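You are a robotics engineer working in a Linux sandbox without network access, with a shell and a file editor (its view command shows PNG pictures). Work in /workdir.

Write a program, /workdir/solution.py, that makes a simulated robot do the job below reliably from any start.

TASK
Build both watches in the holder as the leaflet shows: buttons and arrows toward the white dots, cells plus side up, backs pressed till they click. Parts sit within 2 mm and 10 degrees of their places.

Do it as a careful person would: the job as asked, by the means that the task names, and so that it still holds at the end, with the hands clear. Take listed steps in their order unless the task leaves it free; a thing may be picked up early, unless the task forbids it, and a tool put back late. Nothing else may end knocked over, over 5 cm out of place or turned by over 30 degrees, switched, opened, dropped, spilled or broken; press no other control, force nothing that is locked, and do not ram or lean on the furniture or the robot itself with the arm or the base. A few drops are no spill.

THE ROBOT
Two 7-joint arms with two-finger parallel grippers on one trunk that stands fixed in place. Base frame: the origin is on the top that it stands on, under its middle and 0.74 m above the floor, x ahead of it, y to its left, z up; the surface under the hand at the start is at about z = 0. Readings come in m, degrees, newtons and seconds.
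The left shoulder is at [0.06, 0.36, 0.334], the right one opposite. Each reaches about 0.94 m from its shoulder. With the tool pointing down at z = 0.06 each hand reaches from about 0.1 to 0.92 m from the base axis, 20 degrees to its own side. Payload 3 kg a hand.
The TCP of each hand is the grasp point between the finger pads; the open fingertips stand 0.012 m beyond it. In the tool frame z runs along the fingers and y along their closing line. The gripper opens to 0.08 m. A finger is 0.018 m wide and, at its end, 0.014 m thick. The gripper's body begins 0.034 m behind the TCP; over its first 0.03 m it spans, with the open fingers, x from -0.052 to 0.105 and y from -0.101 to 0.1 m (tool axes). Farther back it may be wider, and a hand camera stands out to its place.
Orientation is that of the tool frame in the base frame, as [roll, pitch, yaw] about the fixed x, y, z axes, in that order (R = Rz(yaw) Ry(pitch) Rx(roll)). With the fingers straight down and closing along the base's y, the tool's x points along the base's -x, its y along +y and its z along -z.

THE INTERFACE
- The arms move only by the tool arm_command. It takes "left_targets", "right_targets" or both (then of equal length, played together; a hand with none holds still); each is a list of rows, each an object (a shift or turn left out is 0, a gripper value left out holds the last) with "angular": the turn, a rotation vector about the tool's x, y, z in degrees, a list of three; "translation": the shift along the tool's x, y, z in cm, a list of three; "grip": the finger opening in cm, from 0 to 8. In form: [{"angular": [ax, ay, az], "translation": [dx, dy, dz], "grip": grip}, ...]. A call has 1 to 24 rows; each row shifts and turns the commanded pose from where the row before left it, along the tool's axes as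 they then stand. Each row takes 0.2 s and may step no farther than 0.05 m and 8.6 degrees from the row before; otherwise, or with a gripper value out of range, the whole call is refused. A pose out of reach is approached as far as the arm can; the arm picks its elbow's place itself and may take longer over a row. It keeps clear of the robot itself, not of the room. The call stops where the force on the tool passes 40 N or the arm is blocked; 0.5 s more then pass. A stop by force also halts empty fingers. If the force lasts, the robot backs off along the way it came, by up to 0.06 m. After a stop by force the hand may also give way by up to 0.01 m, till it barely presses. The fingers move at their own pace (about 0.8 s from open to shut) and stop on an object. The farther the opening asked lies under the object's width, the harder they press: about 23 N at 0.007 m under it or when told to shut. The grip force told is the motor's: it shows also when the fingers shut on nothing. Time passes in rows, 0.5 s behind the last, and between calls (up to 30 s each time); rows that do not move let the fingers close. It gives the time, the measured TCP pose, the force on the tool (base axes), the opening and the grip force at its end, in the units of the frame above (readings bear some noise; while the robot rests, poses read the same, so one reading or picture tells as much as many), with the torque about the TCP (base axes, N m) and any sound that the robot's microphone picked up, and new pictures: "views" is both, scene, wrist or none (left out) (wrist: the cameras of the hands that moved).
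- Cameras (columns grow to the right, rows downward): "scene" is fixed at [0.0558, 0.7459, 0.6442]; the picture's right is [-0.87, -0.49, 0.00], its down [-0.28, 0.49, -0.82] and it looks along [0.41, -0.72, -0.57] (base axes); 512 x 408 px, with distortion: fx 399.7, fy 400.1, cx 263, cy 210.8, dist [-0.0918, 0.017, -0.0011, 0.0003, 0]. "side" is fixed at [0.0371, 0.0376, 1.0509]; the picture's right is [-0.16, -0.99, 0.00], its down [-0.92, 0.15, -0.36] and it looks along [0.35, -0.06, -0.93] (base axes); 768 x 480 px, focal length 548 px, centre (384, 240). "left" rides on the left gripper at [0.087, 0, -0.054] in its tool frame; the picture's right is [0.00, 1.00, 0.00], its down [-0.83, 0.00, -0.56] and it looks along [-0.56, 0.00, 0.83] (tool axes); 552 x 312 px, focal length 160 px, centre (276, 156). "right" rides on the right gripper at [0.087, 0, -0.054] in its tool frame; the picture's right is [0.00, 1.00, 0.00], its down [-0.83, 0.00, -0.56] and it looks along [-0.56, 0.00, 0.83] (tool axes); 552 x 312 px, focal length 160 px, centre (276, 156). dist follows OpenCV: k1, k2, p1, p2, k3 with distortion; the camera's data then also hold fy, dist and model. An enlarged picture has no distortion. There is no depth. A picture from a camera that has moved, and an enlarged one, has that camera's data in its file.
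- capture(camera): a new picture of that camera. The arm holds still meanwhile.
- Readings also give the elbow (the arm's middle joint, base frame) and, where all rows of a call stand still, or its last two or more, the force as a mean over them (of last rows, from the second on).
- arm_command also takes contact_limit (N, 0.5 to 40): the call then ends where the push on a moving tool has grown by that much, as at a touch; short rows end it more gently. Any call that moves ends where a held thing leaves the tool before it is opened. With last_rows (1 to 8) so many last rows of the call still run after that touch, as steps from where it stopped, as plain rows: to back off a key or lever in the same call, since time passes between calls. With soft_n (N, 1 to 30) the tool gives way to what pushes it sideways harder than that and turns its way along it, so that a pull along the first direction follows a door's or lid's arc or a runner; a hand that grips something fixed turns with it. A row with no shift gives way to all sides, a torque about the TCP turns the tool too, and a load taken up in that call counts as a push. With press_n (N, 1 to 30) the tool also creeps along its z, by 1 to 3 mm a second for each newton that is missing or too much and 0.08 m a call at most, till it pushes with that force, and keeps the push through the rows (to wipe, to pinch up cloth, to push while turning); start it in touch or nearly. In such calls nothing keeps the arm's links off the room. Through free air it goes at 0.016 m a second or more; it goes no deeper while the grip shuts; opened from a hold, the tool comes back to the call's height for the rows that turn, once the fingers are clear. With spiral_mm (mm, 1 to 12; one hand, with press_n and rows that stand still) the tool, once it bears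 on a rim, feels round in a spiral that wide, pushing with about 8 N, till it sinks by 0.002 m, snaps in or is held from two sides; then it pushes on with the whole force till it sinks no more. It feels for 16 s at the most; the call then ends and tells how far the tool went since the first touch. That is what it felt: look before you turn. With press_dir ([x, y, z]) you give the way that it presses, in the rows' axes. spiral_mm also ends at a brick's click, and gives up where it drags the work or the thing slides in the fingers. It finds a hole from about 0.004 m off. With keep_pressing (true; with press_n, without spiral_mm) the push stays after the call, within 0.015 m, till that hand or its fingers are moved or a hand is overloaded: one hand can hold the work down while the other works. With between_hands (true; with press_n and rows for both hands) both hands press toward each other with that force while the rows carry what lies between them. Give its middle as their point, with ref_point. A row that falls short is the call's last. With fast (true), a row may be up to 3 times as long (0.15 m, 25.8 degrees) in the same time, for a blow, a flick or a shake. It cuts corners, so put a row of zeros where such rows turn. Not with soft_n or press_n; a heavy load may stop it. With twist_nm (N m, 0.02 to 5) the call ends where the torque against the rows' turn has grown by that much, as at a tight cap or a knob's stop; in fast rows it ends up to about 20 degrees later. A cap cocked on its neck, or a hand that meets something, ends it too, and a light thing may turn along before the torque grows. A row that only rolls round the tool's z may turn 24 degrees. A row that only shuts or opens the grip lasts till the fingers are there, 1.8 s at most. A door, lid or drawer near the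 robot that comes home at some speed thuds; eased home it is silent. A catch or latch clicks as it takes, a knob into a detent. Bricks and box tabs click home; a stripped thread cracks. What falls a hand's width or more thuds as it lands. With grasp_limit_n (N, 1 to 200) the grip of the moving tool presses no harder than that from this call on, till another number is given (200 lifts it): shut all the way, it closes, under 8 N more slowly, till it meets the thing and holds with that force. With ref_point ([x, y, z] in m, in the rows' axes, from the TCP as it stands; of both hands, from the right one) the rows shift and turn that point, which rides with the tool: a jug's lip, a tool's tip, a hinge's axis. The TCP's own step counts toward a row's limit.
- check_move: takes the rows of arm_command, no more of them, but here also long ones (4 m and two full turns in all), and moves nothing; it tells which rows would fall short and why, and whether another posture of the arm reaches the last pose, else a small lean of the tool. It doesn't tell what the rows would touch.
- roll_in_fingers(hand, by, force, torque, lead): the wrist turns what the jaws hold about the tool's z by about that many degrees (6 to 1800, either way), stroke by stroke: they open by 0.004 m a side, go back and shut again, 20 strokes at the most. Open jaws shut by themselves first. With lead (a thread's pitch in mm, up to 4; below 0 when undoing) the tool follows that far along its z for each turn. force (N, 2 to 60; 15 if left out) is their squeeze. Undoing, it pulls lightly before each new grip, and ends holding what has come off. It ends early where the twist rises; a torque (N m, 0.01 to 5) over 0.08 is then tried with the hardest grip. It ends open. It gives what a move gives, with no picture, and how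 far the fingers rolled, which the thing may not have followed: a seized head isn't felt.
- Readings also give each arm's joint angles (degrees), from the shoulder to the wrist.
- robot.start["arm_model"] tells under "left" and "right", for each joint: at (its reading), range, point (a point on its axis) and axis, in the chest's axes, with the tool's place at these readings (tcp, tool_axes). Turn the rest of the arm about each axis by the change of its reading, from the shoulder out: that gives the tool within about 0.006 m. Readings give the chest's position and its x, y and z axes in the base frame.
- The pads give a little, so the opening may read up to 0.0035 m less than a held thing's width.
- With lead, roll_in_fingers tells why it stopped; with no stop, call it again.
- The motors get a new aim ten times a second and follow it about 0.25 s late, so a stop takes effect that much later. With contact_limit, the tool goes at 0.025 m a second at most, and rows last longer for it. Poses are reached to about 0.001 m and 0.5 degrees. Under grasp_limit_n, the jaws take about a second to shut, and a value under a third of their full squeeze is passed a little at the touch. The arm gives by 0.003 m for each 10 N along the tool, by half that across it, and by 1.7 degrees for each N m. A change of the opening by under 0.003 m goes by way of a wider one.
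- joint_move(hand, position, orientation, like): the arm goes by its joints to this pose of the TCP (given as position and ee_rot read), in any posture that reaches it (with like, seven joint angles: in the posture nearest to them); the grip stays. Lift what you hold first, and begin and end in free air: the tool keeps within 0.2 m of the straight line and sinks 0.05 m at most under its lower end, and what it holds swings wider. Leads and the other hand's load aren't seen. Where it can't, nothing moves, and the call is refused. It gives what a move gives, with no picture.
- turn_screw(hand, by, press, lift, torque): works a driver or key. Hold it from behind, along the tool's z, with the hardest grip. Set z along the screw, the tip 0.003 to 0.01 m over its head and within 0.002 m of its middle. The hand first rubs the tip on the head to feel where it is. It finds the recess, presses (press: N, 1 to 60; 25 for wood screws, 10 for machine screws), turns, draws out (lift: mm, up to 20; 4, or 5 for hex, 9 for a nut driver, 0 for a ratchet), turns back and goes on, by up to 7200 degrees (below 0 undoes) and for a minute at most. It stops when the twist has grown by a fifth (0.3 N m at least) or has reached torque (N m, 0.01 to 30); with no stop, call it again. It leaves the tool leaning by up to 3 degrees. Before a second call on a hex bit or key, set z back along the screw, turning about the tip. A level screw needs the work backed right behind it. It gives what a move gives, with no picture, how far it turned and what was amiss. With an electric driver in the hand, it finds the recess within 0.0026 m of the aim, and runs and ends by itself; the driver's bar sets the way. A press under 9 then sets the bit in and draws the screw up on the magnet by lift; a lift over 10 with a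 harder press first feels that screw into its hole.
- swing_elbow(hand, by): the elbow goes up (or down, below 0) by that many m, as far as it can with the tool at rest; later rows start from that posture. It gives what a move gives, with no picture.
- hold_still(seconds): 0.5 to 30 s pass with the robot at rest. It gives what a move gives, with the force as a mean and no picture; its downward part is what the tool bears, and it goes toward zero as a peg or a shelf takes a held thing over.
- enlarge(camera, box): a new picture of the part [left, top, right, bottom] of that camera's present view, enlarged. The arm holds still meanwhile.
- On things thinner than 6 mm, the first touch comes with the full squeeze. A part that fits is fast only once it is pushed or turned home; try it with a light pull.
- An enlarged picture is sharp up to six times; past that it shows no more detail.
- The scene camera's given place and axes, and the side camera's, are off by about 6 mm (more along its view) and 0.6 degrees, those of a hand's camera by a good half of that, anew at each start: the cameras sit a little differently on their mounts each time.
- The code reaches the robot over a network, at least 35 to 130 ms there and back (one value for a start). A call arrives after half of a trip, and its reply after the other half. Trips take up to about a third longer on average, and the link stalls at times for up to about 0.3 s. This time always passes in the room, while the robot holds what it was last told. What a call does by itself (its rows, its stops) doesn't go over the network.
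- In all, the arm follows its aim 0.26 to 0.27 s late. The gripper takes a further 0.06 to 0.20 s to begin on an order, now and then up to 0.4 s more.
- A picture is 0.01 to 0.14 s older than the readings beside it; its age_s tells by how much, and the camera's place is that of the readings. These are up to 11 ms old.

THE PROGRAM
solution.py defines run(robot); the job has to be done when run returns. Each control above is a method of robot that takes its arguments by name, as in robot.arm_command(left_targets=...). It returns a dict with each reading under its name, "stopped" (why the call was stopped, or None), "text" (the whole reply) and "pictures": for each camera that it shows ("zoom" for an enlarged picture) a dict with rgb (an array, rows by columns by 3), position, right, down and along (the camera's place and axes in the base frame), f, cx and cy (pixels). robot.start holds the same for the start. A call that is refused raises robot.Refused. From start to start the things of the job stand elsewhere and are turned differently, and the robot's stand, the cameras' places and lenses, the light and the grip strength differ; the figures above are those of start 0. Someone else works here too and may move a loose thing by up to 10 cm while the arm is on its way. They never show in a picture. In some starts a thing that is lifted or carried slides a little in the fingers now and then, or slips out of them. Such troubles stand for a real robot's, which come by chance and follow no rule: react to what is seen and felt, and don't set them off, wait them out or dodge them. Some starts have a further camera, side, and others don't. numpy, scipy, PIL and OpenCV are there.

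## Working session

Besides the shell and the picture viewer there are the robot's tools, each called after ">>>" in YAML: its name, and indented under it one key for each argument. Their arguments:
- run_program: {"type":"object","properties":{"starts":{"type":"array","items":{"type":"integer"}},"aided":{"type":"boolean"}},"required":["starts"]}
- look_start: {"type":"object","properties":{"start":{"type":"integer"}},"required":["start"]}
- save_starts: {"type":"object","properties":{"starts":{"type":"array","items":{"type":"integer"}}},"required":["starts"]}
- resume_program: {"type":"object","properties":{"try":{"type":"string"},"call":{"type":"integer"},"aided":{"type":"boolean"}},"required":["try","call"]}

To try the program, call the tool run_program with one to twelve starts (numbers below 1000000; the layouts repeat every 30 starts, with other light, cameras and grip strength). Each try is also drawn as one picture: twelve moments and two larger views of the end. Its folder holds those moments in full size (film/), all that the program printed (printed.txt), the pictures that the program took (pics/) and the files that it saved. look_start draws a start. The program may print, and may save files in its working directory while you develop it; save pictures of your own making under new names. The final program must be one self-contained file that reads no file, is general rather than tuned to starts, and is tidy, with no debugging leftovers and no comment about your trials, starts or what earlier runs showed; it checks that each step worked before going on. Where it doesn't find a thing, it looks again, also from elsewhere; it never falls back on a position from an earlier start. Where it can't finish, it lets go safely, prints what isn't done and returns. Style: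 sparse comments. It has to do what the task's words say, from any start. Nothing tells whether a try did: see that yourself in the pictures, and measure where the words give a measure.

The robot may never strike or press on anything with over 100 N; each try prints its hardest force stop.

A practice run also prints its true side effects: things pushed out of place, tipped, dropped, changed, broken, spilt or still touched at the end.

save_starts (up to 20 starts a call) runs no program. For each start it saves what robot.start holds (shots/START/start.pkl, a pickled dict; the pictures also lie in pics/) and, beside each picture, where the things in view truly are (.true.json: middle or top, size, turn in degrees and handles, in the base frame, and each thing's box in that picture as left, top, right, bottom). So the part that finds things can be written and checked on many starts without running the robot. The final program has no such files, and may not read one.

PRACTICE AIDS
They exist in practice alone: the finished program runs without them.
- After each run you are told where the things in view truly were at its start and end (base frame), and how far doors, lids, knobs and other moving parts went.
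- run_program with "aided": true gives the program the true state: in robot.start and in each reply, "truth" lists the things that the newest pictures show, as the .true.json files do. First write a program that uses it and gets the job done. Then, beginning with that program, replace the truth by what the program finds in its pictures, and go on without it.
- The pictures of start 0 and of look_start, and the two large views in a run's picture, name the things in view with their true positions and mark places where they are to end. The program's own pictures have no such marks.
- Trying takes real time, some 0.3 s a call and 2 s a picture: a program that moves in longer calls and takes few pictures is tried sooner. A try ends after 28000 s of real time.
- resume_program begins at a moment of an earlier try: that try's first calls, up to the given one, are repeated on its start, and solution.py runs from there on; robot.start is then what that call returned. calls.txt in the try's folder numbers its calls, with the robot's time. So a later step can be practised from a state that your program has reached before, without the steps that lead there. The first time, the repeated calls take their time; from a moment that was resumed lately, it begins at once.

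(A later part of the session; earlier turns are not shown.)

>>> run_program:
  starts: [0,1,2,7,9,10,13,14,20,22,26,27]
  aided: true

```text
start 0: the program ran to its end; ended at 16 s after 26 calls; force stops 0; side effects: none; picture: runs/012_start0/film.png
truly, at the start (base frame, m): twin case holder middle [0.314, 0.032, 0.013], turned 43.0 degrees; teal watch shell middle [0.386, 0.271, 0.011], turned -81.0 degrees; green display board middle [0.411, -0.147, 0.014], turned -67.0 degrees; white spacer ring middle [0.345, -0.146, 0.015], turned -92.0 degrees; coin cell middle [0.283, -0.144, 0.015], turned -92.0 degrees; orange watch shell middle [0.317, 0.356, 0.007], turned -90.0 degrees; green display board middle [0.41, -0.215, 0.014], turned -112.0 degrees; white spacer ring middle [0.343, -0.214, 0.015], turned -92.0 degrees; coin cell middle [0.281, -0.212, 0.015], turned -52.0 degrees; steel back cover middle [0.387, 0.204, 0.015], turned -89.0 degrees; steel back cover middle [0.291, 0.203, 0.015], turned -89.0 degrees; watch leaflet middle [0.622, -0.09, 0.133], turned -94.0 degrees
truly, at the end (base frame, m): twin case holder middle [0.314, 0.032, 0.013], turned 43.0 degrees; teal watch shell middle [0.386, 0.271, 0.011], turned -81.0 degrees; green display board middle [0.411, -0.147, 0.014], turned -67.0 degrees; white spacer ring middle [0.345, -0.146, 0.015], turned -92.0 degrees; coin cell middle [0.283, -0.144, 0.015], turned -92.0 degrees; orange watch shell middle [0.317, 0.356, 0.007], turned -90.0 degrees; green display board middle [0.41, -0.215, 0.014], turned -112.0 degrees; white spacer ring middle [0.343, -0.214, 0.015], turned -92.0 degrees; coin cell middle [0.281, -0.212, 0.015], turned -52.0 degrees; steel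 back cover middle [0.387, 0.204, 0.015], turned -89.0 degrees; steel back cover middle [0.291, 0.203, 0.015], turned -89.0 degrees; case tray middle [0.338, 0.239, 0.006], turned -89.0 degrees
      [call 2 enlarge t None stopped: None {'2.36 times; it has an f, cx and cy of its own': ''} ]
left True True [ 86.13   1.37 -50.05] [-0.02 -0.11 -0.15] 0.0802
      [call 4 enlarge t None stopped: None {'2.39 times; it has an f, cx and cy of its own': ''} ]
right True True [ 81.43   0.33 -47.11] [0.05 0.05 0.09] 0.0798
right True [  8.1 -22.9  21.  142.2  17.   78.4  20.1]
      [call 6 enlarge t None stopped: None {'2.67 times; it has an f, cx and cy of its own': ''} ]
      [call 7 enlarge t None stopped: None {'2.67 times; it has an f, cx and cy of its own': ''} ]
      [call 8 enlarge t None stopped: None {'2.67 times; it has an f, cx and cy of its own': ''} ]
      [call 9 enlarge t None stopped: None {'2.67 times; it has an f, cx and cy of its own': ''} ]
      [call 10 capture t None stopped: None {'taken': ''} ]
      [call 11 enlarge t None stopped: None {'6.00 times; it has an f, cx and cy of its own': ''} ]
      [call 12 enlarge t None stopped: None {'6.00 times; it has an f, cx and cy of its own': ''} ]
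      [call 13 enlarge t None stopped: None {'6.00 times; it has an f, cx and cy of its own': ''} ]
      [call 14 enlarge t None stopped: None {'6.00 times; it has an f, cx and cy of its own': ''} ]
      [call 15 enlarge t None stopped: None {'6.00 times; it has an f, cx and cy of its own': ''} ]
      [call 16 enlarge t None stopped: None {'6.00 times; it has an f, cx and cy of its own': ''} ]
right True [37.3 38.6 34.1 72.1 -2.2 82.8 67.2]
      [call 18 enlarge t None stopped: None {'2.67 times; it has an f, cx and cy of its own': ''} ]
      [call 19 enlarge t None stopped: None {'2.67 times; it has an f, cx and cy of its own': ''} ]
      [call 20 enlarge t None stopped: None {'2.67 times; it has an f, cx and cy of its own': ''} ]
      [call 21 enlarge t None stopped: None {'2.67 times; it has an f, cx and cy of its own': ''} ]
      [call 22 capture t None stopped: None {'taken': ''} ]
      [call 23 enlarge t None stopped: None {'6.00 times; it has an f, cx and cy of its own': ''} ]
      [call 24 enlarge t None stopped: None {'6.00 times; it has an f, cx and cy of its own': ''} ]
      [call 25 enlarge t None stopped: None {'6.00 times; it has an f, cx and cy of its own': ''} ]
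      [call 26 enlarge t None stopped: None {'6.00 times; it has an f, cx and cy of its own': ''} ]
real 14 s, cpu 1 s, calls 26 pictures 20

start 1: the program ran to its end; ended at 17 s after 26 calls; force stops 0; side effects: none; picture: runs/012_start1/film.png
truly, at the start (base frame, m): twin case holder middle [0.115, 0.145, 0.013], turned 133.0 degrees; teal watch shell middle [0.325, 0.096, 0.007], turned 77.0 degrees; green display board middle [0.365, -0.056, 0.014], turned -68.0 degrees; white spacer ring middle [0.3, -0.054, 0.015], turned -93.0 degrees; coin cell middle [0.238, -0.051, 0.015], turned -93.0 degrees; orange watch shell middle [0.368, 0.19, 0.007], turned 18.0 degrees; green display board middle [0.363, -0.124, 0.014], turned -113.0 degrees; white spacer ring middle [0.296, -0.122, 0.015], turned -93.0 degrees; coin cell middle [0.234, -0.118, 0.015], turned -53.0 degrees; steel back cover middle [0.338, 0.309, 0.015], turned -90.0 degrees; steel back cover middle [0.242, 0.309, 0.015], turned -90.0 degrees; watch leaflet middle [0.576, 0.052, 0.133], turned -86.0 degrees; movement tray middle [0.298, -0.088, 0.006], turned -93.0 degrees; case tray middle [0.29, 0.345, 0.006], turned -90.0 degrees
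truly, at the end (base frame, m): twin case holder middle [0.115, 0.145, 0.013], turned 133.0 degrees; teal watch shell middle [0.325, 0.096, 0.007], turned 77.0 degrees; green display board middle [0.365, -0.056, 0.014], turned -68.0 degrees; white spacer ring middle [0.3, -0.054, 0.015], turned -93.0 degrees; coin cell middle [0.238, -0.051, 0.015], turned -93.0 degrees; orange watch shell middle [0.368, 0.19, 0.007], turned 18.0 degrees; green display board middle [0.363, -0.124, 0.014], turned -113.0 degrees; white spacer ring middle [0.296, -0.122, 0.015], turned -93.0 degrees; coin cell middle [0.234, -0.118, 0.015], turned -53.0 degrees; steel back cover middle [0.338, 0.309, 0.015], turned -90.0 degrees; steel back cover middle [0.242, 0.309, 0.015], turned -90.0 degrees; movement tray middle [0.298, -0.088, 0.006], turned -93.0 degrees; watch leaflet middle [0.576, 0.052, 0.133], turned -86.0 degrees
      [call 2 enlarge t None stopped: None {'2.38 times; it has an f, cx and cy of its own': ''} ]
left True True [ 85.27  -0.88 -55.83] [ 0.01 -0.05 -0.06] 0.08
      [call 4 enlarge t None stopped: None {'2.38 times; it has an f, cx and cy of its own': ''} ]
right True True [ 84.4    0.89 -46.24] [ 0.02 -0.11 -0.25] 0.08
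left True [  5.4 -30.4   8.5 149.4   8.7  80.4   9.2]
      [call 6 enlarge t None stopped: None {'2.67 times; it has an f, cx and cy of its own': ''} ]
      [call 7 enlarge t None stopped: None {'2.67 times; it has an f, cx and cy of its own': ''} ]
      [call 8 enlarge t None stopped: None {'2.67 times; it has an f, cx and cy of its own': ''} ]
      [call 9 enlarge t None stopped: None {'2.67 times; it has an f, cx and cy of its own': ''} ]
      [call 10 capture t None stopped: None {'taken': ''} ]
      [call 11 enlarge t None stopped: None {'6.00 times; it has an f, cx and cy of its own': ''} ]
      [call 12 enlarge t None stopped: None {'6.00 times; it has an f, cx and cy of its own': ''} ]
      [call 13 enlarge t None stopped: None {'6.00 times; it has an f, cx and cy of its own': ''} ]
      [call 14 enlarge t None stopped: None {'6.00 times; it has an f, cx and cy of its own': ''} ]
left False [ 25.8  17.4  32.8 101.9   7.9  74.   55.5]
      [call 16 enlarge t None stopped: None {'2.67 times; it has an f, cx and cy of its own': ''} ]
      [call 17 enlarge t None stopped: None {'2.67 times; it has an f, cx and cy of its own': ''} ]
      [call 18 enlarge t None stopped: None {'2.67 times; it has an f, cx and cy of its own': ''} ]
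      [call 19 enlarge t None stopped: None {'2.67 times; it has an f, cx and cy of its own': ''} ]
      [call 20 capture t None stopped: None {'taken': ''} ]
      [call 21 enlarge t None stopped: None {'6.00 times; it has an f, cx and cy of its own': ''} ]
      [call 22 enlarge t None stopped: None {'6.00 times; it has an f, cx and cy of its own': ''} ]
      [call 23 enlarge t None stopped: None {'6.00 times; it has an f, cx and cy of its own': ''} ]
      [call 24 enlarge t None stopped: None {'6.00 times; it has an f, cx and cy of its own': ''} ]
      [call 25 enlarge t None stopped: None {'6.00 times; it has an f, cx and cy of its own': ''} ]
      [call 26 enlarge t None stopped: None {'6.00 times; it has an f, cx and cy of its own': ''} ]
real 16 s, cpu 2 s, calls 26 pictures 20

start 2: the program ran to its end; ended at 17 s after 26 calls; force stops 0; side effects: none; picture: runs/012_start2/film.png
truly, at the start (base frame, m): twin case holder middle [0.355, -0.088, 0.013], turned 175.0 degrees; teal watch shell middle [0.38, 0.235, 0.011], turned -164.0 degrees; green display board middle [0.356, -0.2, 0.014], turned -65.0 degrees; white spacer ring middle [0.29, -0.201, 0.015], turned -90.0 degrees; coin cell middle [0.228, -0.201, 0.015], turned -90.0 degrees; orange watch shell middle [0.419, 0.023, 0.007], turned -167.0 degrees; green display board middle [0.357, -0.268, 0.014], turned -110.0 degrees; white spacer ring middle [0.29, -0.269, 0.015], turned -90.0 degrees; coin cell middle [0.228, -0.269, 0.015], turned -50.0 degrees; steel back cover middle [0.351, 0.158, 0.015], turned -90.0 degrees; steel back cover middle [0.255, 0.159, 0.015], turned -90.0 degrees; watch leaflet middle [0.586, -0.052, 0.133], turned -94.0 degrees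; movement tray middle [0.29, -0.235, 0.006], turned -90.0 degrees
truly, at the end (base frame, m): twin case holder middle [0.355, -0.088, 0.013], turned 175.0 degrees; teal watch shell middle [0.38, 0.235, 0.011], turned -164.0 degrees; green display board middle [0.356, -0.2, 0.014], turned -65.0 degrees; white spacer ring middle [0.29, -0.201, 0.015], turned -90.0 degrees; coin cell middle [0.228, -0.201, 0.015], turned -90.0 degrees; orange watch shell middle [0.419, 0.023, 0.007], turned -167.0 degrees; green display board middle [0.357, -0.268, 0.014], turned -110.0 degrees; white spacer ring middle [0.29, -0.269, 0.015], turned -90.0 degrees; coin cell middle [0.228, -0.269, 0.015], turned -50.0 degrees; steel back cover middle [0.351, 0.158, 0.015], turned -90.0 degrees; steel back cover middle [0.255, 0.159, 0.015], turned -90.0 degrees; case tray middle [0.304, 0.195, 0.006], turned -90.0 degrees
      [call 2 enlarge t None stopped: None {'2.38 times; it has an f, cx and cy of its own': ''} ]
left True True [ 85.98  -0.59 -56.06] [-0.01 -0.03  0.03] 0.08
      [call 4 enlarge t None stopped: None {'2.39 times; it has an f, cx and cy of its own': ''} ]
right True True [ 86.33  -0.02 -56.81] [0.02 0.05 0.13] 0.0799
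right False [  6.8 -22.4  22.5 142.1  17.5  77.8  20. ]
      [call 6 enlarge t None stopped: None {'2.67 times; it has an f, cx and cy of its own': ''} ]
      [call 7 enlarge t None stopped: None {'2.67 times; it has an f, cx and cy of its own': ''} ]
      [call 8 enlarge t None stopped: None {'2.67 times; it has an f, cx and cy of its own': ''} ]
      [call 9 enlarge t None stopped: None {'2.67 times; it has an f, cx and cy of its own': ''} ]
      [call 10 capture t None stopped: None {'taken': ''} ]
      [call 11 enlarge t None stopped: None {'6.00 times; it has an f, cx and cy of its own': ''} ]
      [call 12 enlarge t None stopped: None {'6.00 times; it has an f, cx and cy of its own': ''} ]
      [call 13 enlarge t None stopped: None {'6.00 times; it has an f, cx and cy of its own': ''} ]
      [call 14 enlarge t None stopped: None {'6.00 times; it has an f, cx and cy of its own': ''} ]
      [call 15 enlarge t None stopped: None {'6.00 times; it has an f, cx and cy of its own': ''} ]
      [call 16 enlarge t None stopped: None {'6.00 times; it has an f, cx and cy of its own': ''} ]
      [call 17 enlarge t None stopped: None {'6.00 times; it has an f, cx and cy of its own': ''} ]
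right True [37.1 39.  35.2 71.4 -3.  83.  67.6]
      [call 19 enlarge t None stopped: None {'2.67 times; it has an f, cx and cy of its own': ''} ]
      [call 20 enlarge t None stopped: None {'2.67 times; it has an f, cx and cy of its own': ''} ]
      [call 21 enlarge t None stopped: None {'2.67 times; it has an f, cx and cy of its own': ''} ]
      [call 22 enlarge t None stopped: None {'2.67 times; it has an f, cx and cy of its own': ''} ]
      [call 23 capture t None stopped: None {'taken': ''} ]
      [call 24 enlarge t None stopped: None {'6.00 times; it has an f, cx and cy of its own': ''} ]
      [call 25 enlarge t None stopped: None {'6.00 times; it has an f, cx and cy of its own': ''} ]
      [call 26 enlarge t None stopped: None {'6.00 times; it has an f, cx and cy of its own': ''} ]
real 16 s, cpu 2 s, calls 26 pictures 20

start 7: the program ran to its end; ended at 16 s after 25 calls; force stops 0; side effects: none; picture: runs/012_start7/film.png
truly, at the start (base frame, m): twin case holder middle [0.324, 0.147, 0.013], turned -82.0 degrees; teal watch shell middle [0.454, 0.158, 0.007], turned -37.0 degrees; green display board middle [0.405, -0.054, 0.014], turned -65.0 degrees; white spacer ring middle [0.34, -0.054, 0.015], turned -90.0 degrees; coin cell middle [0.278, -0.054, 0.015], turned -90.0 degrees; orange watch shell middle [0.309, 0.481, 0.007], turned -160.0 degrees; green display board middle [0.405, -0.122, 0.014], turned -110.0 degrees; white spacer ring middle [0.339, -0.122, 0.015], turned -90.0 degrees; coin cell middle [0.277, -0.122, 0.015], turned -50.0 degrees; steel back cover middle [0.388, 0.309, 0.015], turned -90.0 degrees; steel back cover middle [0.292, 0.309, 0.015], turned -90.0 degrees; watch leaflet middle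 [0.636, 0.176, 0.133], turned -83.0 degrees; case tray middle [0.34, 0.345, 0.006], turned -90.0 degrees
truly, at the end (base frame, m): twin case holder middle [0.324, 0.147, 0.013], turned -82.0 degrees; teal watch shell middle [0.454, 0.158, 0.007], turned -37.0 degrees; green display board middle [0.405, -0.054, 0.014], turned -65.0 degrees; white spacer ring middle [0.34, -0.054, 0.015], turned -90.0 degrees; coin cell middle [0.278, -0.054, 0.015], turned -90.0 degrees; orange watch shell middle [0.309, 0.481, 0.007], turned -160.0 degrees; green display board middle [0.405, -0.122, 0.014], turned -110.0 degrees; white spacer ring middle [0.339, -0.122, 0.015], turned -90.0 degrees; coin cell middle [0.277, -0.122, 0.015], turned -50.0 degrees; steel back cover middle [0.388, 0.309, 0.015], turned -90.0 degrees; steel back cover middle [0.292, 0.309, 0.015], turned -90.0 degrees; case tray middle [0.34, 0.345, 0.006], turned -90.0 degrees; watch leaflet middle [0.636, 0.176, 0.133], turned -83.0 degrees
      [call 2 enlarge t None stopped: None {'2.38 times; it has an f, cx and cy of its own': ''} ]
left True True [ 90.01  -2.84 -57.37] [ 0.   -0.08 -0.13] 0.08
      [call 4 enlarge t None stopped: None {'2.39 times; it has an f, cx and cy of its own': ''} ]
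right True True [ 90.17   1.83 -54.05] [ 0.01 -0.11 -0.26] 0.0799
right True [  9.8 -22.4  19.6 141.8  16.5  78.3  20.8]
      [call 6 enlarge t None stopped: None {'2.67 times; it has an f, cx and cy of its own': ''} ]
      [call 7 enlarge t None stopped: None {'2.67 times; it has an f, cx and cy of its own': ''} ]
      [call 8 enlarge t None stopped: None {'2.67 times; it has an f, cx and cy of its own': ''} ]
      [call 9 enlarge t None stopped: None {'2.67 times; it has an f, cx and cy of its own': ''} ]
      [call 10 capture t None stopped: None {'taken': ''} ]
      [call 11 enlarge t None stopped: None {'6.00 times; it has an f, cx and cy of its own': ''} ]
      [call 12 enlarge t None stopped: None {'6.00 times; it has an f, cx and cy of its own': ''} ]
      [call 13 enlarge t None stopped: None {'6.00 times; it has an f, cx and cy of its own': ''} ]
      [call 14 enlarge t None stopped: None {'6.00 times; it has an f, cx and cy of its own': ''} ]
      [call 15 enlarge t None stopped: None {'6.00 times; it has an f, cx and cy of its own': ''} ]
      [call 16 enlarge t None stopped: None {'6.00 times; it has an f, cx and cy of its own': ''} ]
right True [38.1 38.4 32.8 72.  -1.3 82.9 66.6]
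      [call 18 enlarge t None stopped: None {'2.67 times; it has an f, cx and cy of its own': ''} ]
      [call 19 enlarge t None stopped: None {'2.67 times; it has an f, cx and cy of its own': ''} ]
      [call 20 enlarge t None stopped: None {'2.67 times; it has an f, cx and cy of its own': ''} ]
      [call 21 enlarge t None stopped: None {'2.67 times; it has an f, cx and cy of its own': ''} ]
      [call 22 capture t None stopped: None {'taken': ''} ]
      [call 23 enlarge t None stopped: None {'6.00 times; it has an f, cx and cy of its own': ''} ]
      [call 24 enlarge t None stopped: None {'6.00 times; it has an f, cx and cy of its own': ''} ]
      [call 25 enlarge t None stopped: None {'6.00 times; it has an f, cx and cy of its own': ''} ]
real 15 s, cpu 1 s, calls 25 pictures 19

start 9: the program ran to its end; ended at 17 s after 26 calls; force stops 0; side effects: none; picture: runs/012_start9/film.png
truly, at the start (base frame, m): twin case holder middle [0.197, -0.018, 0.013], turned -5.0 degrees; teal watch shell middle [0.475, 0.005, 0.007], turned -178.0 degrees; green display board middle [0.406, -0.15, 0.014], turned -65.0 degrees; white spacer ring middle [0.34, -0.151, 0.015], turned -90.0 degrees; coin cell middle [0.278, -0.151, 0.015], turned -90.0 degrees; orange watch shell middle [0.375, 0.43, 0.007], turned -173.0 degrees; green display board middle [0.406, -0.218, 0.014], turned -110.0 degrees; white spacer ring middle [0.34, -0.219, 0.015], turned -90.0 degrees; coin cell middle [0.278, -0.219, 0.015], turned -50.0 degrees; steel back cover middle [0.388, 0.209, 0.015], turned -90.0 degrees; steel back cover middle [0.292, 0.209, 0.015], turned -90.0 degrees; watch leaflet middle [0.639, -0.03, 0.133], turned -94.0 degrees;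 movement tray middle [0.34, -0.185, 0.006], turned -90.0 degrees; case tray middle [0.34, 0.245, 0.006], turned -90.0 degrees
truly, at the end (base frame, m): twin case holder middle [0.197, -0.018, 0.013], turned -5.0 degrees; teal watch shell middle [0.475, 0.005, 0.007], turned -178.0 degrees; green display board middle [0.406, -0.15, 0.014], turned -65.0 degrees; white spacer ring middle [0.34, -0.151, 0.015], turned -90.0 degrees; coin cell middle [0.278, -0.151, 0.015], turned -90.0 degrees; orange watch shell middle [0.375, 0.43, 0.007], turned -173.0 degrees; green display board middle [0.406, -0.218, 0.014], turned -110.0 degrees; white spacer ring middle [0.34, -0.219, 0.015], turned -90.0 degrees; coin cell middle [0.278, -0.219, 0.015], turned -50.0 degrees; steel back cover middle [0.388, 0.209, 0.015], turned -90.0 degrees; steel back cover middle [0.292, 0.209, 0.015], turned -90.0 degrees; case tray middle [0.34, 0.245, 0.006], turned -90.0 degrees
      [call 2 enlarge t None stopped: None {'2.39 times; it has an f, cx and cy of its own': ''} ]
left True True [ 87.41  -1.23 -52.04] [ 0.02 -0.06 -0.05] 0.0799
      [call 4 enlarge t None stopped: None {'2.39 times; it has an f, cx and cy of its own': ''} ]
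right True True [ 88.64   0.16 -57.61] [-0.    0.12  0.23] 0.0799
right True [ 11.1 -22.8  18.2 142.1  16.   78.3  21. ]
      [call 6 enlarge t None stopped: None {'2.67 times; it has an f, cx and cy of its own': ''} ]
      [call 7 enlarge t None stopped: None {'2.67 times; it has an f, cx and cy of its own': ''} ]
      [call 8 enlarge t None stopped: None {'2.67 times; it has an f, cx and cy of its own': ''} ]
      [call 9 enlarge t None stopped: None {'2.67 times; it has an f, cx and cy of its own': ''} ]
      [call 10 capture t None stopped: None {'taken': ''} ]
      [call 11 enlarge t None stopped: None {'6.00 times; it has an f, cx and cy of its own': ''} ]
      [call 12 enlarge t None stopped: None {'6.00 times; it has an f, cx and cy of its own': ''} ]
      [call 13 enlarge t None stopped: None {'6.00 times; it has an f, cx and cy of its own': ''} ]
      [call 14 enlarge t None stopped: None {'6.00 times; it has an f, cx and cy of its own': ''} ]
      [call 15 enlarge t None stopped: None {'6.00 times; it has an f, cx and cy of its own': ''} ]
      [call 16 enlarge t None stopped: None {'6.00 times; it has an f, cx and cy of its own': ''} ]
      [call 17 enlarge t None stopped: None {'6.00 times; it has an f, cx and cy of its own': ''} ]
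right True [38.9 38.2 31.9 71.5 -1.  83.2 66.6]
      [call 19 enlarge t None stopped: None {'2.67 times; it has an f, cx and cy of its own': ''} ]
      [call 20 enlarge t None stopped: None {'2.67 times; it has an f, cx and cy of its own': ''} ]
      [call 21 enlarge t None stopped: None {'2.67 times; it has an f, cx and cy of its own': ''} ]
      [call 22 enlarge t None stopped: None {'2.67 times; it has an f, cx and cy of its own': ''} ]
      [call 23 capture t None stopped: None {'taken': ''} ]
      [call 24 enlarge t None stopped: None {'6.00 times; it has an f, cx and cy of its own': ''} ]
      [call 25 enlarge t None stopped: None {'6.00 times; it has an f, cx and cy of its own': ''} ]
      [call 26 enlarge t None stopped: None {'6.00 times; it has an f, cx and cy of its own': ''} ]
real 16 s, cpu 1 s, calls 26 pictures 20

start 10: the program ran to its end; ended at 17 s after 26 calls; force stops 0; side effects: none; picture: runs/012_start10/film.png
truly, at the start (base frame, m): twin case holder middle [0.233, 0.066, 0.013], turned 58.0 degrees; teal watch shell middle [0.418, 0.344, 0.011], turned 44.0 degrees; green display board middle [0.405, -0.1, 0.014], turned -65.0 degrees; white spacer ring middle [0.34, -0.101, 0.015], turned -90.0 degrees; coin cell middle [0.278, -0.101, 0.015], turned -90.0 degrees; orange watch shell middle [0.187, 0.336, 0.007], turned 147.0 degrees; green display board middle [0.406, -0.168, 0.014], turned -110.0 degrees; white spacer ring middle [0.34, -0.169, 0.015], turned -90.0 degrees; coin cell middle [0.278, -0.169, 0.015], turned -50.0 degrees; steel back cover middle [0.401, 0.256, 0.015], turned -87.0 degrees; steel back cover middle [0.305, 0.251, 0.015], turned -87.0 degrees; watch leaflet middle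 [0.633, 0.112, 0.133], turned -96.0 degrees; movement tray middle [0.34, -0.135, 0.006], turned -90.0 degrees; case tray middle [0.351, 0.29, 0.006], turned -87.0 degrees
truly, at the end (base frame, m): twin case holder middle [0.233, 0.066, 0.013], turned 58.0 degrees; teal watch shell middle [0.418, 0.344, 0.011], turned 44.0 degrees; green display board middle [0.405, -0.1, 0.014], turned -65.0 degrees; white spacer ring middle [0.34, -0.101, 0.015], turned -90.0 degrees; coin cell middle [0.278, -0.101, 0.015], turned -90.0 degrees; orange watch shell middle [0.187, 0.336, 0.007], turned 147.0 degrees; green display board middle [0.406, -0.168, 0.014], turned -110.0 degrees; white spacer ring middle [0.34, -0.169, 0.015], turned -90.0 degrees; coin cell middle [0.278, -0.169, 0.015], turned -50.0 degrees; steel back cover middle [0.401, 0.256, 0.015], turned -87.0 degrees; steel back cover middle [0.305, 0.251, 0.015], turned -87.0 degrees; movement tray middle [0.34, -0.135, 0.006], turned -90.0 degrees; watch leaflet middle [0.633, 0.112, 0.133], turned -96.0 degrees
      [call 2 enlarge t None stopped: None {'2.38 times; it has an f, cx and cy of its own': ''} ]
left True True [ 92.93  -0.97 -55.74] [ 0.01 -0.04 -0.04] 0.08
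      [call 4 enlarge t None stopped: None {'2.38 times; it has an f, cx and cy of its own': ''} ]
right True True [ 88.68   0.29 -56.6 ] [0.01 0.04 0.02] 0.08
left True [  5.1 -30.6   8.5 149.3   8.3  80.7   9.1]
      [call 6 enlarge t None stopped: None {'2.67 times; it has an f, cx and cy of its own': ''} ]
      [call 7 enlarge t None stopped: None {'2.67 times; it has an f, cx and cy of its own': ''} ]
      [call 8 enlarge t None stopped: None {'2.67 times; it has an f, cx and cy of its own': ''} ]
      [call 9 enlarge t None stopped: None {'2.67 times; it has an f, cx and cy of its own': ''} ]
      [call 10 capture t None stopped: None {'taken': ''} ]
      [call 11 enlarge t None stopped: None {'6.00 times; it has an f, cx and cy of its own': ''} ]
      [call 12 enlarge t None stopped: None {'6.00 times; it has an f, cx and cy of its own': ''} ]
      [call 13 enlarge t None stopped: None {'6.00 times; it has an f, cx and cy of its own': ''} ]
      [call 14 enlarge t None stopped: None {'6.00 times; it has an f, cx and cy of its own': ''} ]
left True [ 25.5  16.9  33.3 102.3   8.   74.2  55.8]
      [call 16 enlarge t None stopped: None {'2.67 times; it has an f, cx and cy of its own': ''} ]
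      [call 17 enlarge t None stopped: None {'2.67 times; it has an f, cx and cy of its own': ''} ]
      [call 18 enlarge t None stopped: None {'2.67 times; it has an f, cx and cy of its own': ''} ]
      [call 19 enlarge t None stopped: None {'2.67 times; it has an f, cx and cy of its own': ''} ]
      [call 20 capture t None stopped: None {'taken': ''} ]
      [call 21 enlarge t None stopped: None {'6.00 times; it has an f, cx and cy of its own': ''} ]
      [call 22 enlarge t None stopped: None {'6.00 times; it has an f, cx and cy of its own': ''} ]
      [call 23 enlarge t None stopped: None {'6.00 times; it has an f, cx and cy of its own': ''} ]
      [call 24 enlarge t None stopped: None {'6.00 times; it has an f, cx and cy of its own': ''} ]
      [call 25 enlarge t None stopped: None {'6.00 times; it has an f, cx and cy of its own': ''} ]
      [call 26 enlarge t None stopped: None {'6.00 times; it has an f, cx and cy of its own': ''} ]
real 17 s, cpu 2 s, calls 26 pictures 20

start 13: the program ran to its end; ended at 16 s after 26 calls; force stops 0; side effects: none; picture: runs/012_start13/film.png
truly, at the start (base frame, m): twin case holder middle [0.142, 0.034, 0.013], turned -82.0 degrees; teal watch shell middle [0.38, 0.123, 0.007], turned 83.0 degrees; green display board middle [0.361, -0.153, 0.014], turned -65.0 degrees; white spacer ring middle [0.295, -0.155, 0.015], turned -90.0 degrees; coin cell middle [0.233, -0.155, 0.015], turned -90.0 degrees; orange watch shell middle [0.282, 0.011, 0.007], turned 82.0 degrees; green display board middle [0.362, -0.221, 0.014], turned -110.0 degrees; white spacer ring middle [0.296, -0.223, 0.015], turned -90.0 degrees; coin cell middle [0.234, -0.223, 0.015], turned -50.0 degrees; steel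 back cover middle [0.338, 0.209, 0.015], turned -90.0 degrees; steel back cover middle [0.242, 0.209, 0.015], turned -90.0 degrees; watch leaflet middle [0.567, 0.002, 0.133], turned -84.0 degrees; movement tray middle [0.296, -0.189, 0.006], turned -90.0 degrees
truly, at the end (base frame, m): twin case holder middle [0.142, 0.034, 0.013], turned -82.0 degrees; teal watch shell middle [0.38, 0.123, 0.007], turned 83.0 degrees; green display board middle [0.361, -0.153, 0.014], turned -65.0 degrees; white spacer ring middle [0.295, -0.155, 0.015], turned -90.0 degrees; coin cell middle [0.233, -0.155, 0.015], turned -90.0 degrees; orange watch shell middle [0.282, 0.011, 0.007], turned 82.0 degrees; green display board middle [0.362, -0.221, 0.014], turned -110.0 degrees; white spacer ring middle [0.296, -0.223, 0.015], turned -90.0 degrees; coin cell middle [0.234, -0.223, 0.015], turned -50.0 degrees; steel back cover middle [0.338, 0.209, 0.015], turned -90.0 degrees; steel back cover middle [0.242, 0.209, 0.015], turned -90.0 degrees; movement tray middle [0.296, -0.189, 0.006], turned -90.0 degrees; watch leaflet middle [0.567, 0.002, 0.133], turned -84.0 degrees
      [call 2 enlarge t None stopped: None {'2.38 times; it has an f, cx and cy of its own': ''} ]
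left True True [ 83.83  -0.05 -48.63] [0.01 0.06 0.15] 0.08
      [call 4 enlarge t None stopped: None {'2.38 times; it has an f, cx and cy of its own': ''} ]
right True True [ 85.03   2.88 -53.85] [0.01 0.11 0.24] 0.08
left True [ 16.  -30.   -1.8 149.2   4.2  80.2  13.3]
      [call 6 enlarge t None stopped: None {'2.67 times; it has an f, cx and cy of its own': ''} ]
      [call 7 enlarge t None stopped: None {'2.67 times; it has an f, cx and cy of its own': ''} ]
      [call 8 enlarge t None stopped: None {'2.67 times; it has an f, cx and cy of its own': ''} ]
      [call 9 enlarge t None stopped: None {'2.67 times; it has an f, cx and cy of its own': ''} ]
      [call 10 capture t None stopped: None {'taken': ''} ]
      [call 11 enlarge t None stopped: None {'6.00 times; it has an f, cx and cy of its own': ''} ]
      [call 12 enlarge t None stopped: None {'6.00 times; it has an f, cx and cy of its own': ''} ]
      [call 13 enlarge t None stopped: None {'6.00 times; it has an f, cx and cy of its own': ''} ]
left True [ 35.1  15.2  22.4 102.4  11.4  74.8  53.3]
      [call 15 enlarge t None stopped: None {'2.67 times; it has an f, cx and cy of its own': ''} ]
      [call 16 enlarge t None stopped: None {'2.67 times; it has an f, cx and cy of its own': ''} ]
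      [call 17 enlarge t None stopped: None {'2.67 times; it has an f, cx and cy of its own': ''} ]
      [call 18 enlarge t None stopped: None {'2.67 times; it has an f, cx and cy of its own': ''} ]
      [call 19 capture t None stopped: None {'taken': ''} ]
      [call 20 enlarge t None stopped: None {'6.00 times; it has an f, cx and cy of its own': ''} ]
      [call 21 enlarge t None stopped: None {'6.00 times; it has an f, cx and cy of its own': ''} ]
      [call 22 enlarge t None stopped: None {'6.00 times; it has an f, cx and cy of its own': ''} ]
      [call 23 enlarge t None stopped: None {'6.00 times; it has an f, cx and cy of its own': ''} ]
      [call 24 enlarge t None stopped: None {'6.00 times; it has an f, cx and cy of its own': ''} ]
      [call 25 enlarge t None stopped: None {'6.00 times; it has an f, cx and cy of its own': ''} ]
      [call 26 enlarge t None stopped: None {'6.00 times; it has an f, cx and cy of its own': ''} ]
real 16 s, cpu 1 s, calls 26 pictures 20

start 14: the program ran to its end; ended at 17 s after 26 calls; force stops 0; side effects: none; picture: runs/012_start14/film.png
truly, at the start (base frame, m): twin case holder middle [0.219, 0.033, 0.013], turned -23.0 degrees; teal watch shell middle [0.419, -0.027, 0.007], turned -71.0 degrees; green display board middle [0.405, -0.15, 0.014], turned -65.0 degrees; white spacer ring middle [0.34, -0.151, 0.015], turned -90.0 degrees; coin cell middle [0.278, -0.151, 0.015], turned -90.0 degrees; orange watch shell middle [0.23, 0.395, 0.007], turned 161.0 degrees; green display board middle [0.406, -0.218, 0.014], turned -110.0 degrees; white spacer ring middle [0.34, -0.219, 0.015], turned -90.0 degrees; coin cell middle [0.278, -0.219, 0.015], turned -50.0 degrees; steel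 back cover middle [0.39, 0.206, 0.015], turned -88.0 degrees; steel back cover middle [0.294, 0.203, 0.015], turned -88.0 degrees; watch leaflet middle [0.631, 0.103, 0.133], turned -96.0 degrees; movement tray middle [0.34, -0.185, 0.006], turned -90.0 degrees; case tray middle [0.341, 0.24, 0.006], turned -88.0 degrees
truly, at the end (base frame, m): twin case holder middle [0.219, 0.033, 0.013], turned -23.0 degrees; teal watch shell middle [0.419, -0.027, 0.007], turned -71.0 degrees; green display board middle [0.405, -0.15, 0.014], turned -65.0 degrees; white spacer ring middle [0.34, -0.151, 0.015], turned -90.0 degrees; coin cell middle [0.278, -0.151, 0.015], turned -90.0 degrees; orange watch shell middle [0.23, 0.395, 0.007], turned 161.0 degrees; green display board middle [0.406, -0.218, 0.014], turned -110.0 degrees; white spacer ring middle [0.34, -0.219, 0.015], turned -90.0 degrees; coin cell middle [0.278, -0.219, 0.015], turned -50.0 degrees; steel back cover middle [0.39, 0.206, 0.015], turned -88.0 degrees; steel back cover middle [0.294, 0.203, 0.015], turned -88.0 degrees; movement tray middle [0.34, -0.185, 0.006], turned -90.0 degrees; watch leaflet middle [0.631, 0.103, 0.133], turned -96.0 degrees
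      [call 2 enlarge t None stopped: None {'2.39 times; it has an f, cx and cy of its own': ''} ]
left True True [ 88.99  -1.99 -53.33] [-0.01 -0.07 -0.1 ] 0.0799
      [call 4 enlarge t None stopped: None {'2.38 times; it has an f, cx and cy of its own': ''} ]
right True True [ 88.63   4.25 -53.65] [ 0.01 -0.03 -0.09] 0.0801
left True [  6.8 -30.2   6.5 149.3   7.6  80.5   9.4]
      [call 6 enlarge t None stopped: None {'2.67 times; it has an f, cx and cy of its own': ''} ]
      [call 7 enlarge t None stopped: None {'2.67 times; it has an f, cx and cy of its own': ''} ]
      [call 8 enlarge t None stopped: None {'2.67 times; it has an f, cx and cy of its own': ''} ]
      [call 9 enlarge t None stopped: None {'2.67 times; it has an f, cx and cy of its own': ''} ]
      [call 10 capture t None stopped: None {'taken': ''} ]
      [call 11 enlarge t None stopped: None {'6.00 times; it has an f, cx and cy of its own': ''} ]
      [call 12 enlarge t None stopped: None {'6.00 times; it has an f, cx and cy of its own': ''} ]
      [call 13 enlarge t None stopped: None {'6.00 times; it has an f, cx and cy of its own': ''} ]
left True [ 27.   16.2  31.5 102.3   8.9  74.5  55.1]
      [call 15 enlarge t None stopped: None {'2.67 times; it has an f, cx and cy of its own': ''} ]
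      [call 16 enlarge t None stopped: None {'2.67 times; it has an f, cx and cy of its own': ''} ]
      [call 17 enlarge t None stopped: None {'2.67 times; it has an f, cx and cy of its own': ''} ]
      [call 18 enlarge t None stopped: None {'2.67 times; it has an f, cx and cy of its own': ''} ]
      [call 19 capture t None stopped: None {'taken': ''} ]
      [call 20 enlarge t None stopped: None {'6.00 times; it has an f, cx and cy of its own': ''} ]
      [call 21 enlarge t None stopped: None {'6.00 times; it has an f, cx and cy of its own': ''} ]
      [call 22 enlarge t None stopped: None {'6.00 times; it has an f, cx and cy of its own': ''} ]
      [call 23 enlarge t None stopped: None {'6.00 times; it has an f, cx and cy of its own': ''} ]
      [call 24 enlarge t None stopped: None {'6.00 times; it has an f, cx and cy of its own': ''} ]
      [call 25 enlarge t None stopped: None {'6.00 times; it has an f, cx and cy of its own': ''} ]
      [call 26 enlarge t None stopped: None {'6.00 times; it has an f, cx and cy of its own': ''} ]
real 15 s, cpu 2 s, calls 26 pictures 20

start 20: the program ran to its end; ended at 17 s after 26 calls; force stops 0; side effects: none; picture: runs/012_start20/film.png
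truly, at the start (base frame, m): twin case holder middle [0.17, 0.075, 0.013], turned 172.0 degrees; teal watch shell middle [0.388, 0.276, 0.011], turned -82.0 degrees; green display board middle [0.413, -0.145, 0.014], turned -67.0 degrees; white spacer ring middle [0.347, -0.144, 0.015], turned -92.0 degrees; coin cell middle [0.285, -0.143, 0.015], turned -92.0 degrees; orange watch shell middle [0.334, 0.385, 0.007], turned -156.0 degrees; green display board middle [0.412, -0.213, 0.014], turned -112.0 degrees; white spacer ring middle [0.345, -0.212, 0.015], turned -92.0 degrees; coin cell middle [0.283, -0.211, 0.015], turned -52.0 degrees; steel back cover middle [0.388, 0.209, 0.015], turned -90.0 degrees; steel back cover middle [0.292, 0.209, 0.015], turned -90.0 degrees; watch leaflet middle [0.617, 0.041, 0.133], turned -99.0 degrees; movement tray middle [0.346, -0.178, 0.006], turned -92.0 degrees; case tray middle [0.34, 0.245, 0.006], turned -90.0 degrees
truly, at the end (base frame, m): twin case holder middle [0.17, 0.075, 0.013], turned 172.0 degrees; teal watch shell middle [0.388, 0.276, 0.011], turned -82.0 degrees; green display board middle [0.413, -0.145, 0.014], turned -67.0 degrees; white spacer ring middle [0.347, -0.144, 0.015], turned -92.0 degrees; coin cell middle [0.285, -0.143, 0.015], turned -92.0 degrees; orange watch shell middle [0.334, 0.385, 0.007], turned -156.0 degrees; green display board middle [0.412, -0.213, 0.014], turned -112.0 degrees; white spacer ring middle [0.345, -0.212, 0.015], turned -92.0 degrees; coin cell middle [0.283, -0.211, 0.015], turned -52.0 degrees; steel back cover middle [0.388, 0.209, 0.015], turned -90.0 degrees; steel back cover middle [0.292, 0.209, 0.015], turned -90.0 degrees; case tray middle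 [0.34, 0.245, 0.006], turned -90.0 degrees; watch leaflet middle [0.617, 0.041, 0.133], turned -99.0 degrees
      [call 2 enlarge t None stopped: None {'2.38 times; it has an f, cx and cy of its own': ''} ]
left True True [ 86.47  -2.99 -53.47] [ 0.01 -0.05 -0.05] 0.0801
      [call 4 enlarge t None stopped: None {'2.39 times; it has an f, cx and cy of its own': ''} ]
right True True [ 86.06  -0.75 -54.86] [0.01 0.03 0.08] 0.0799
right True [  9.5 -22.8  19.8 142.2  16.7  78.2  20.5]
      [call 6 enlarge t None stopped: None {'2.67 times; it has an f, cx and cy of its own': ''} ]
      [call 7 enlarge t None stopped: None {'2.67 times; it has an f, cx and cy of its own': ''} ]
      [call 8 enlarge t None stopped: None {'2.67 times; it has an f, cx and cy of its own': ''} ]
      [call 9 enlarge t None stopped: None {'2.67 times; it has an f, cx and cy of its own': ''} ]
      [call 10 capture t None stopped: None {'taken': ''} ]
      [call 11 enlarge t None stopped: None {'6.00 times; it has an f, cx and cy of its own': ''} ]
      [call 12 enlarge t None stopped: None {'6.00 times; it has an f, cx and cy of its own': ''} ]
      [call 13 enlarge t None stopped: None {'6.00 times; it has an f, cx and cy of its own': ''} ]
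      [call 14 enlarge t None stopped: None {'6.00 times; it has an f, cx and cy of its own': ''} ]
      [call 15 enlarge t None stopped: None {'6.00 times; it has an f, cx and cy of its own': ''} ]
      [call 16 enlarge t None stopped: None {'6.00 times; it has an f, cx and cy of its own': ''} ]
right True [37.9 38.5 33.1 71.9 -1.7 82.7 66.7]
      [call 18 enlarge t None stopped: None {'2.67 times; it has an f, cx and cy of its own': ''} ]
      [call 19 enlarge t None stopped: None {'2.67 times; it has an f, cx and cy of its own': ''} ]
      [call 20 enlarge t None stopped: None {'2.67 times; it has an f, cx and cy of its own': ''} ]
      [call 21 enlarge t None stopped: None {'2.67 times; it has an f, cx and cy of its own': ''} ]
      [call 22 capture t None stopped: None {'taken': ''} ]
      [call 23 enlarge t None stopped: None {'6.00 times; it has an f, cx and cy of its own': ''} ]
      [call 24 enlarge t None stopped: None {'6.00 times; it has an f, cx and cy of its own': ''} ]
      [call 25 enlarge t None stopped: None {'6.00 times; it has an f, cx and cy of its own': ''} ]
      [call 26 enlarge t None stopped: None {'6.00 times; it has an f, cx and cy of its own': ''} ]
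real 16 s, cpu 1 s, calls 26 pictures 20

start 22: the program ran to its end; ended at 15 s after 26 calls; force stops 0; side effects: none; picture: runs/012_start22/film.png
truly, at the start (base frame, m): twin case holder middle [0.305, 0.015, 0.013], turned 176.0 degrees; teal watch shell middle [0.217, 0.417, 0.007], turned 119.0 degrees; green display board middle [0.306, -0.15, 0.014], turned -65.0 degrees; white spacer ring middle [0.24, -0.151, 0.015], turned -90.0 degrees; coin cell middle [0.178, -0.151, 0.015], turned -90.0 degrees; orange watch shell middle [0.144, -0.001, 0.007], turned -152.0 degrees; green display board middle [0.306, -0.218, 0.014], turned -110.0 degrees; white spacer ring middle [0.24, -0.219, 0.015], turned -90.0 degrees; coin cell middle [0.178, -0.219, 0.015], turned -50.0 degrees; steel back cover middle [0.288, 0.209, 0.015], turned -90.0 degrees; steel back cover middle [0.192, 0.209, 0.015], turned -90.0 degrees; watch leaflet middle [0.512, 0.091, 0.133], turned -90.0 degrees; movement tray middle [0.24, -0.185, 0.006], turned -90.0 degrees
truly, at the end (base frame, m): twin case holder middle [0.305, 0.015, 0.013], turned 176.0 degrees; teal watch shell middle [0.217, 0.417, 0.007], turned 119.0 degrees; green display board middle [0.306, -0.15, 0.014], turned -65.0 degrees; white spacer ring middle [0.24, -0.151, 0.015], turned -90.0 degrees; coin cell middle [0.178, -0.151, 0.015], turned -90.0 degrees; orange watch shell middle [0.144, -0.001, 0.007], turned -152.0 degrees; green display board middle [0.306, -0.218, 0.014], turned -110.0 degrees; white spacer ring middle [0.24, -0.219, 0.015], turned -90.0 degrees; coin cell middle [0.178, -0.219, 0.015], turned -50.0 degrees; steel back cover middle [0.288, 0.209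, 0.015], turned -90.0 degrees; steel back cover middle [0.192, 0.209, 0.015], turned -90.0 degrees; movement tray middle [0.24, -0.185, 0.006], turned -90.0 degrees; watch leaflet middle [0.512, 0.091, 0.133], turned -90.0 degrees
      [call 2 enlarge t None stopped: None {'2.36 times; it has an f, cx and cy of its own': ''} ]
left True True [ 83.01  -2.21 -47.78] [ 0.01 -0.02  0.02] 0.0802
      [call 4 enlarge t None stopped: None {'2.39 times; it has an f, cx and cy of its own': ''} ]
right True True [ 92.72   1.01 -59.67] [0.01 0.05 0.06] 0.0799
left True [ 14.1 -29.9   0.3 149.1   4.9  80.2  12.8]
      [call 6 enlarge t None stopped: None {'2.67 times; it has an f, cx and cy of its own': ''} ]
      [call 7 enlarge t None stopped: None {'2.67 times; it has an f, cx and cy of its own': ''} ]
      [call 8 enlarge t None stopped: None {'2.67 times; it has an f, cx and cy of its own': ''} ]
      [call 9 enlarge t None stopped: None {'2.67 times; it has an f, cx and cy of its own': ''} ]
      [call 10 capture t None stopped: None {'taken': ''} ]
      [call 11 enlarge t None stopped: None {'6.00 times; it has an f, cx and cy of its own': ''} ]
      [call 12 enlarge t None stopped: None {'6.00 times; it has an f, cx and cy of its own': ''} ]
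      [call 13 enlarge t None stopped: None {'6.00 times; it has an f, cx and cy of its own': ''} ]
left True [ 33.3  15.4  24.3 102.3  10.8  74.9  53.6]
      [call 15 enlarge t None stopped: None {'2.67 times; it has an f, cx and cy of its own': ''} ]
      [call 16 enlarge t None stopped: None {'2.67 times; it has an f, cx and cy of its own': ''} ]
      [call 17 enlarge t None stopped: None {'2.67 times; it has an f, cx and cy of its own': ''} ]
      [call 18 enlarge t None stopped: None {'2.67 times; it has an f, cx and cy of its own': ''} ]
      [call 19 capture t None stopped: None {'taken': ''} ]
      [call 20 enlarge t None stopped: None {'6.00 times; it has an f, cx and cy of its own': ''} ]
      [call 21 enlarge t None stopped: None {'6.00 times; it has an f, cx and cy of its own': ''} ]
      [call 22 enlarge t None stopped: None {'6.00 times; it has an f, cx and cy of its own': ''} ]
      [call 23 enlarge t None stopped: None {'6.00 times; it has an f, cx and cy of its own': ''} ]
      [call 24 enlarge t None stopped: None {'6.00 times; it has an f, cx and cy of its own': ''} ]
      [call 25 enlarge t None stopped: None {'6.00 times; it has an f, cx and cy of its own': ''} ]
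      [call 26 enlarge t None stopped: None {'6.00 times; it has an f, cx and cy of its own': ''} ]
real 15 s, cpu 2 s, calls 26 pictures 20

start 26: the program ran to its end; ended at 15 s after 26 calls; force stops 0; side effects: none; picture: runs/012_start26/film.png
truly, at the start (base frame, m): twin case holder middle [0.152, 0.067, 0.013], turned -180.0 degrees; teal watch shell middle [0.426, 0.076, 0.007], turned 6.0 degrees; green display board middle [0.365, -0.103, 0.014], turned -69.0 degrees; white spacer ring middle [0.299, -0.099, 0.015], turned -94.0 degrees; coin cell middle [0.237, -0.095, 0.015], turned -94.0 degrees; orange watch shell middle [0.275, 0.36, 0.011], turned 108.0 degrees; green display board middle [0.361, -0.171, 0.014], turned -114.0 degrees; white spacer ring middle [0.295, -0.167, 0.015], turned -94.0 degrees; coin cell middle [0.233, -0.163, 0.015], turned -54.0 degrees; steel back cover middle [0.343, 0.27, 0.015], turned -87.0 degrees; steel back cover middle [0.247, 0.265, 0.015], turned -87.0 degrees; watch leaflet middle [0.609, 0.092, 0.133], turned -90.0 degrees; movement tray middle [0.297, -0.133, 0.006], turned -94.0 degrees; case tray middle [0.293, 0.304, 0.006], turned -87.0 degrees
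truly, at the end (base frame, m): twin case holder middle [0.152, 0.067, 0.013], turned -180.0 degrees; teal watch shell middle [0.426, 0.076, 0.007], turned 6.0 degrees; green display board middle [0.365, -0.103, 0.014], turned -69.0 degrees; white spacer ring middle [0.299, -0.099, 0.015], turned -94.0 degrees; coin cell middle [0.237, -0.095, 0.015], turned -94.0 degrees; orange watch shell middle [0.275, 0.36, 0.011], turned 108.0 degrees; green display board middle [0.361, -0.171, 0.014], turned -114.0 degrees; white spacer ring middle [0.295, -0.167, 0.015], turned -94.0 degrees; coin cell middle [0.233, -0.163, 0.015], turned -54.0 degrees; steel back cover middle [0.343, 0.27, 0.015], turned -87.0 degrees; steel back cover middle [0.247, 0.265, 0.015], turned -87.0 degrees; movement tray middle [0.297, -0.133, 0.006], turned -94.0 degrees; watch leaflet middle [0.609, 0.092, 0.133], turned -90.0 degrees
      [call 2 enlarge t None stopped: None {'2.36 times; it has an f, cx and cy of its own': ''} ]
left True True [ 89.33  -0.69 -54.29] [-0.01 -0.21 -0.4 ] 0.0802
      [call 4 enlarge t None stopped: None {'2.39 times; it has an f, cx and cy of its own': ''} ]
right True True [ 90.88   3.2  -59.51] [-0.01 -0.07 -0.17] 0.0799
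left True [ 10.2 -30.2   3.8 149.3   6.5  80.5  10.8]
      [call 6 enlarge t None stopped: None {'2.67 times; it has an f, cx and cy of its own': ''} ]
      [call 7 enlarge t None stopped: None {'2.67 times; it has an f, cx and cy of its own': ''} ]
      [call 8 enlarge t None stopped: None {'2.67 times; it has an f, cx and cy of its own': ''} ]
      [call 9 enlarge t None stopped: None {'2.67 times; it has an f, cx and cy of its own': ''} ]
      [call 10 capture t None stopped: None {'taken': ''} ]
      [call 11 enlarge t None stopped: None {'6.00 times; it has an f, cx and cy of its own': ''} ]
      [call 12 enlarge t None stopped: None {'6.00 times; it has an f, cx and cy of its own': ''} ]
      [call 13 enlarge t None stopped: None {'6.00 times; it has an f, cx and cy of its own': ''} ]
      [call 14 enlarge t None stopped: None {'6.00 times; it has an f, cx and cy of its own': ''} ]
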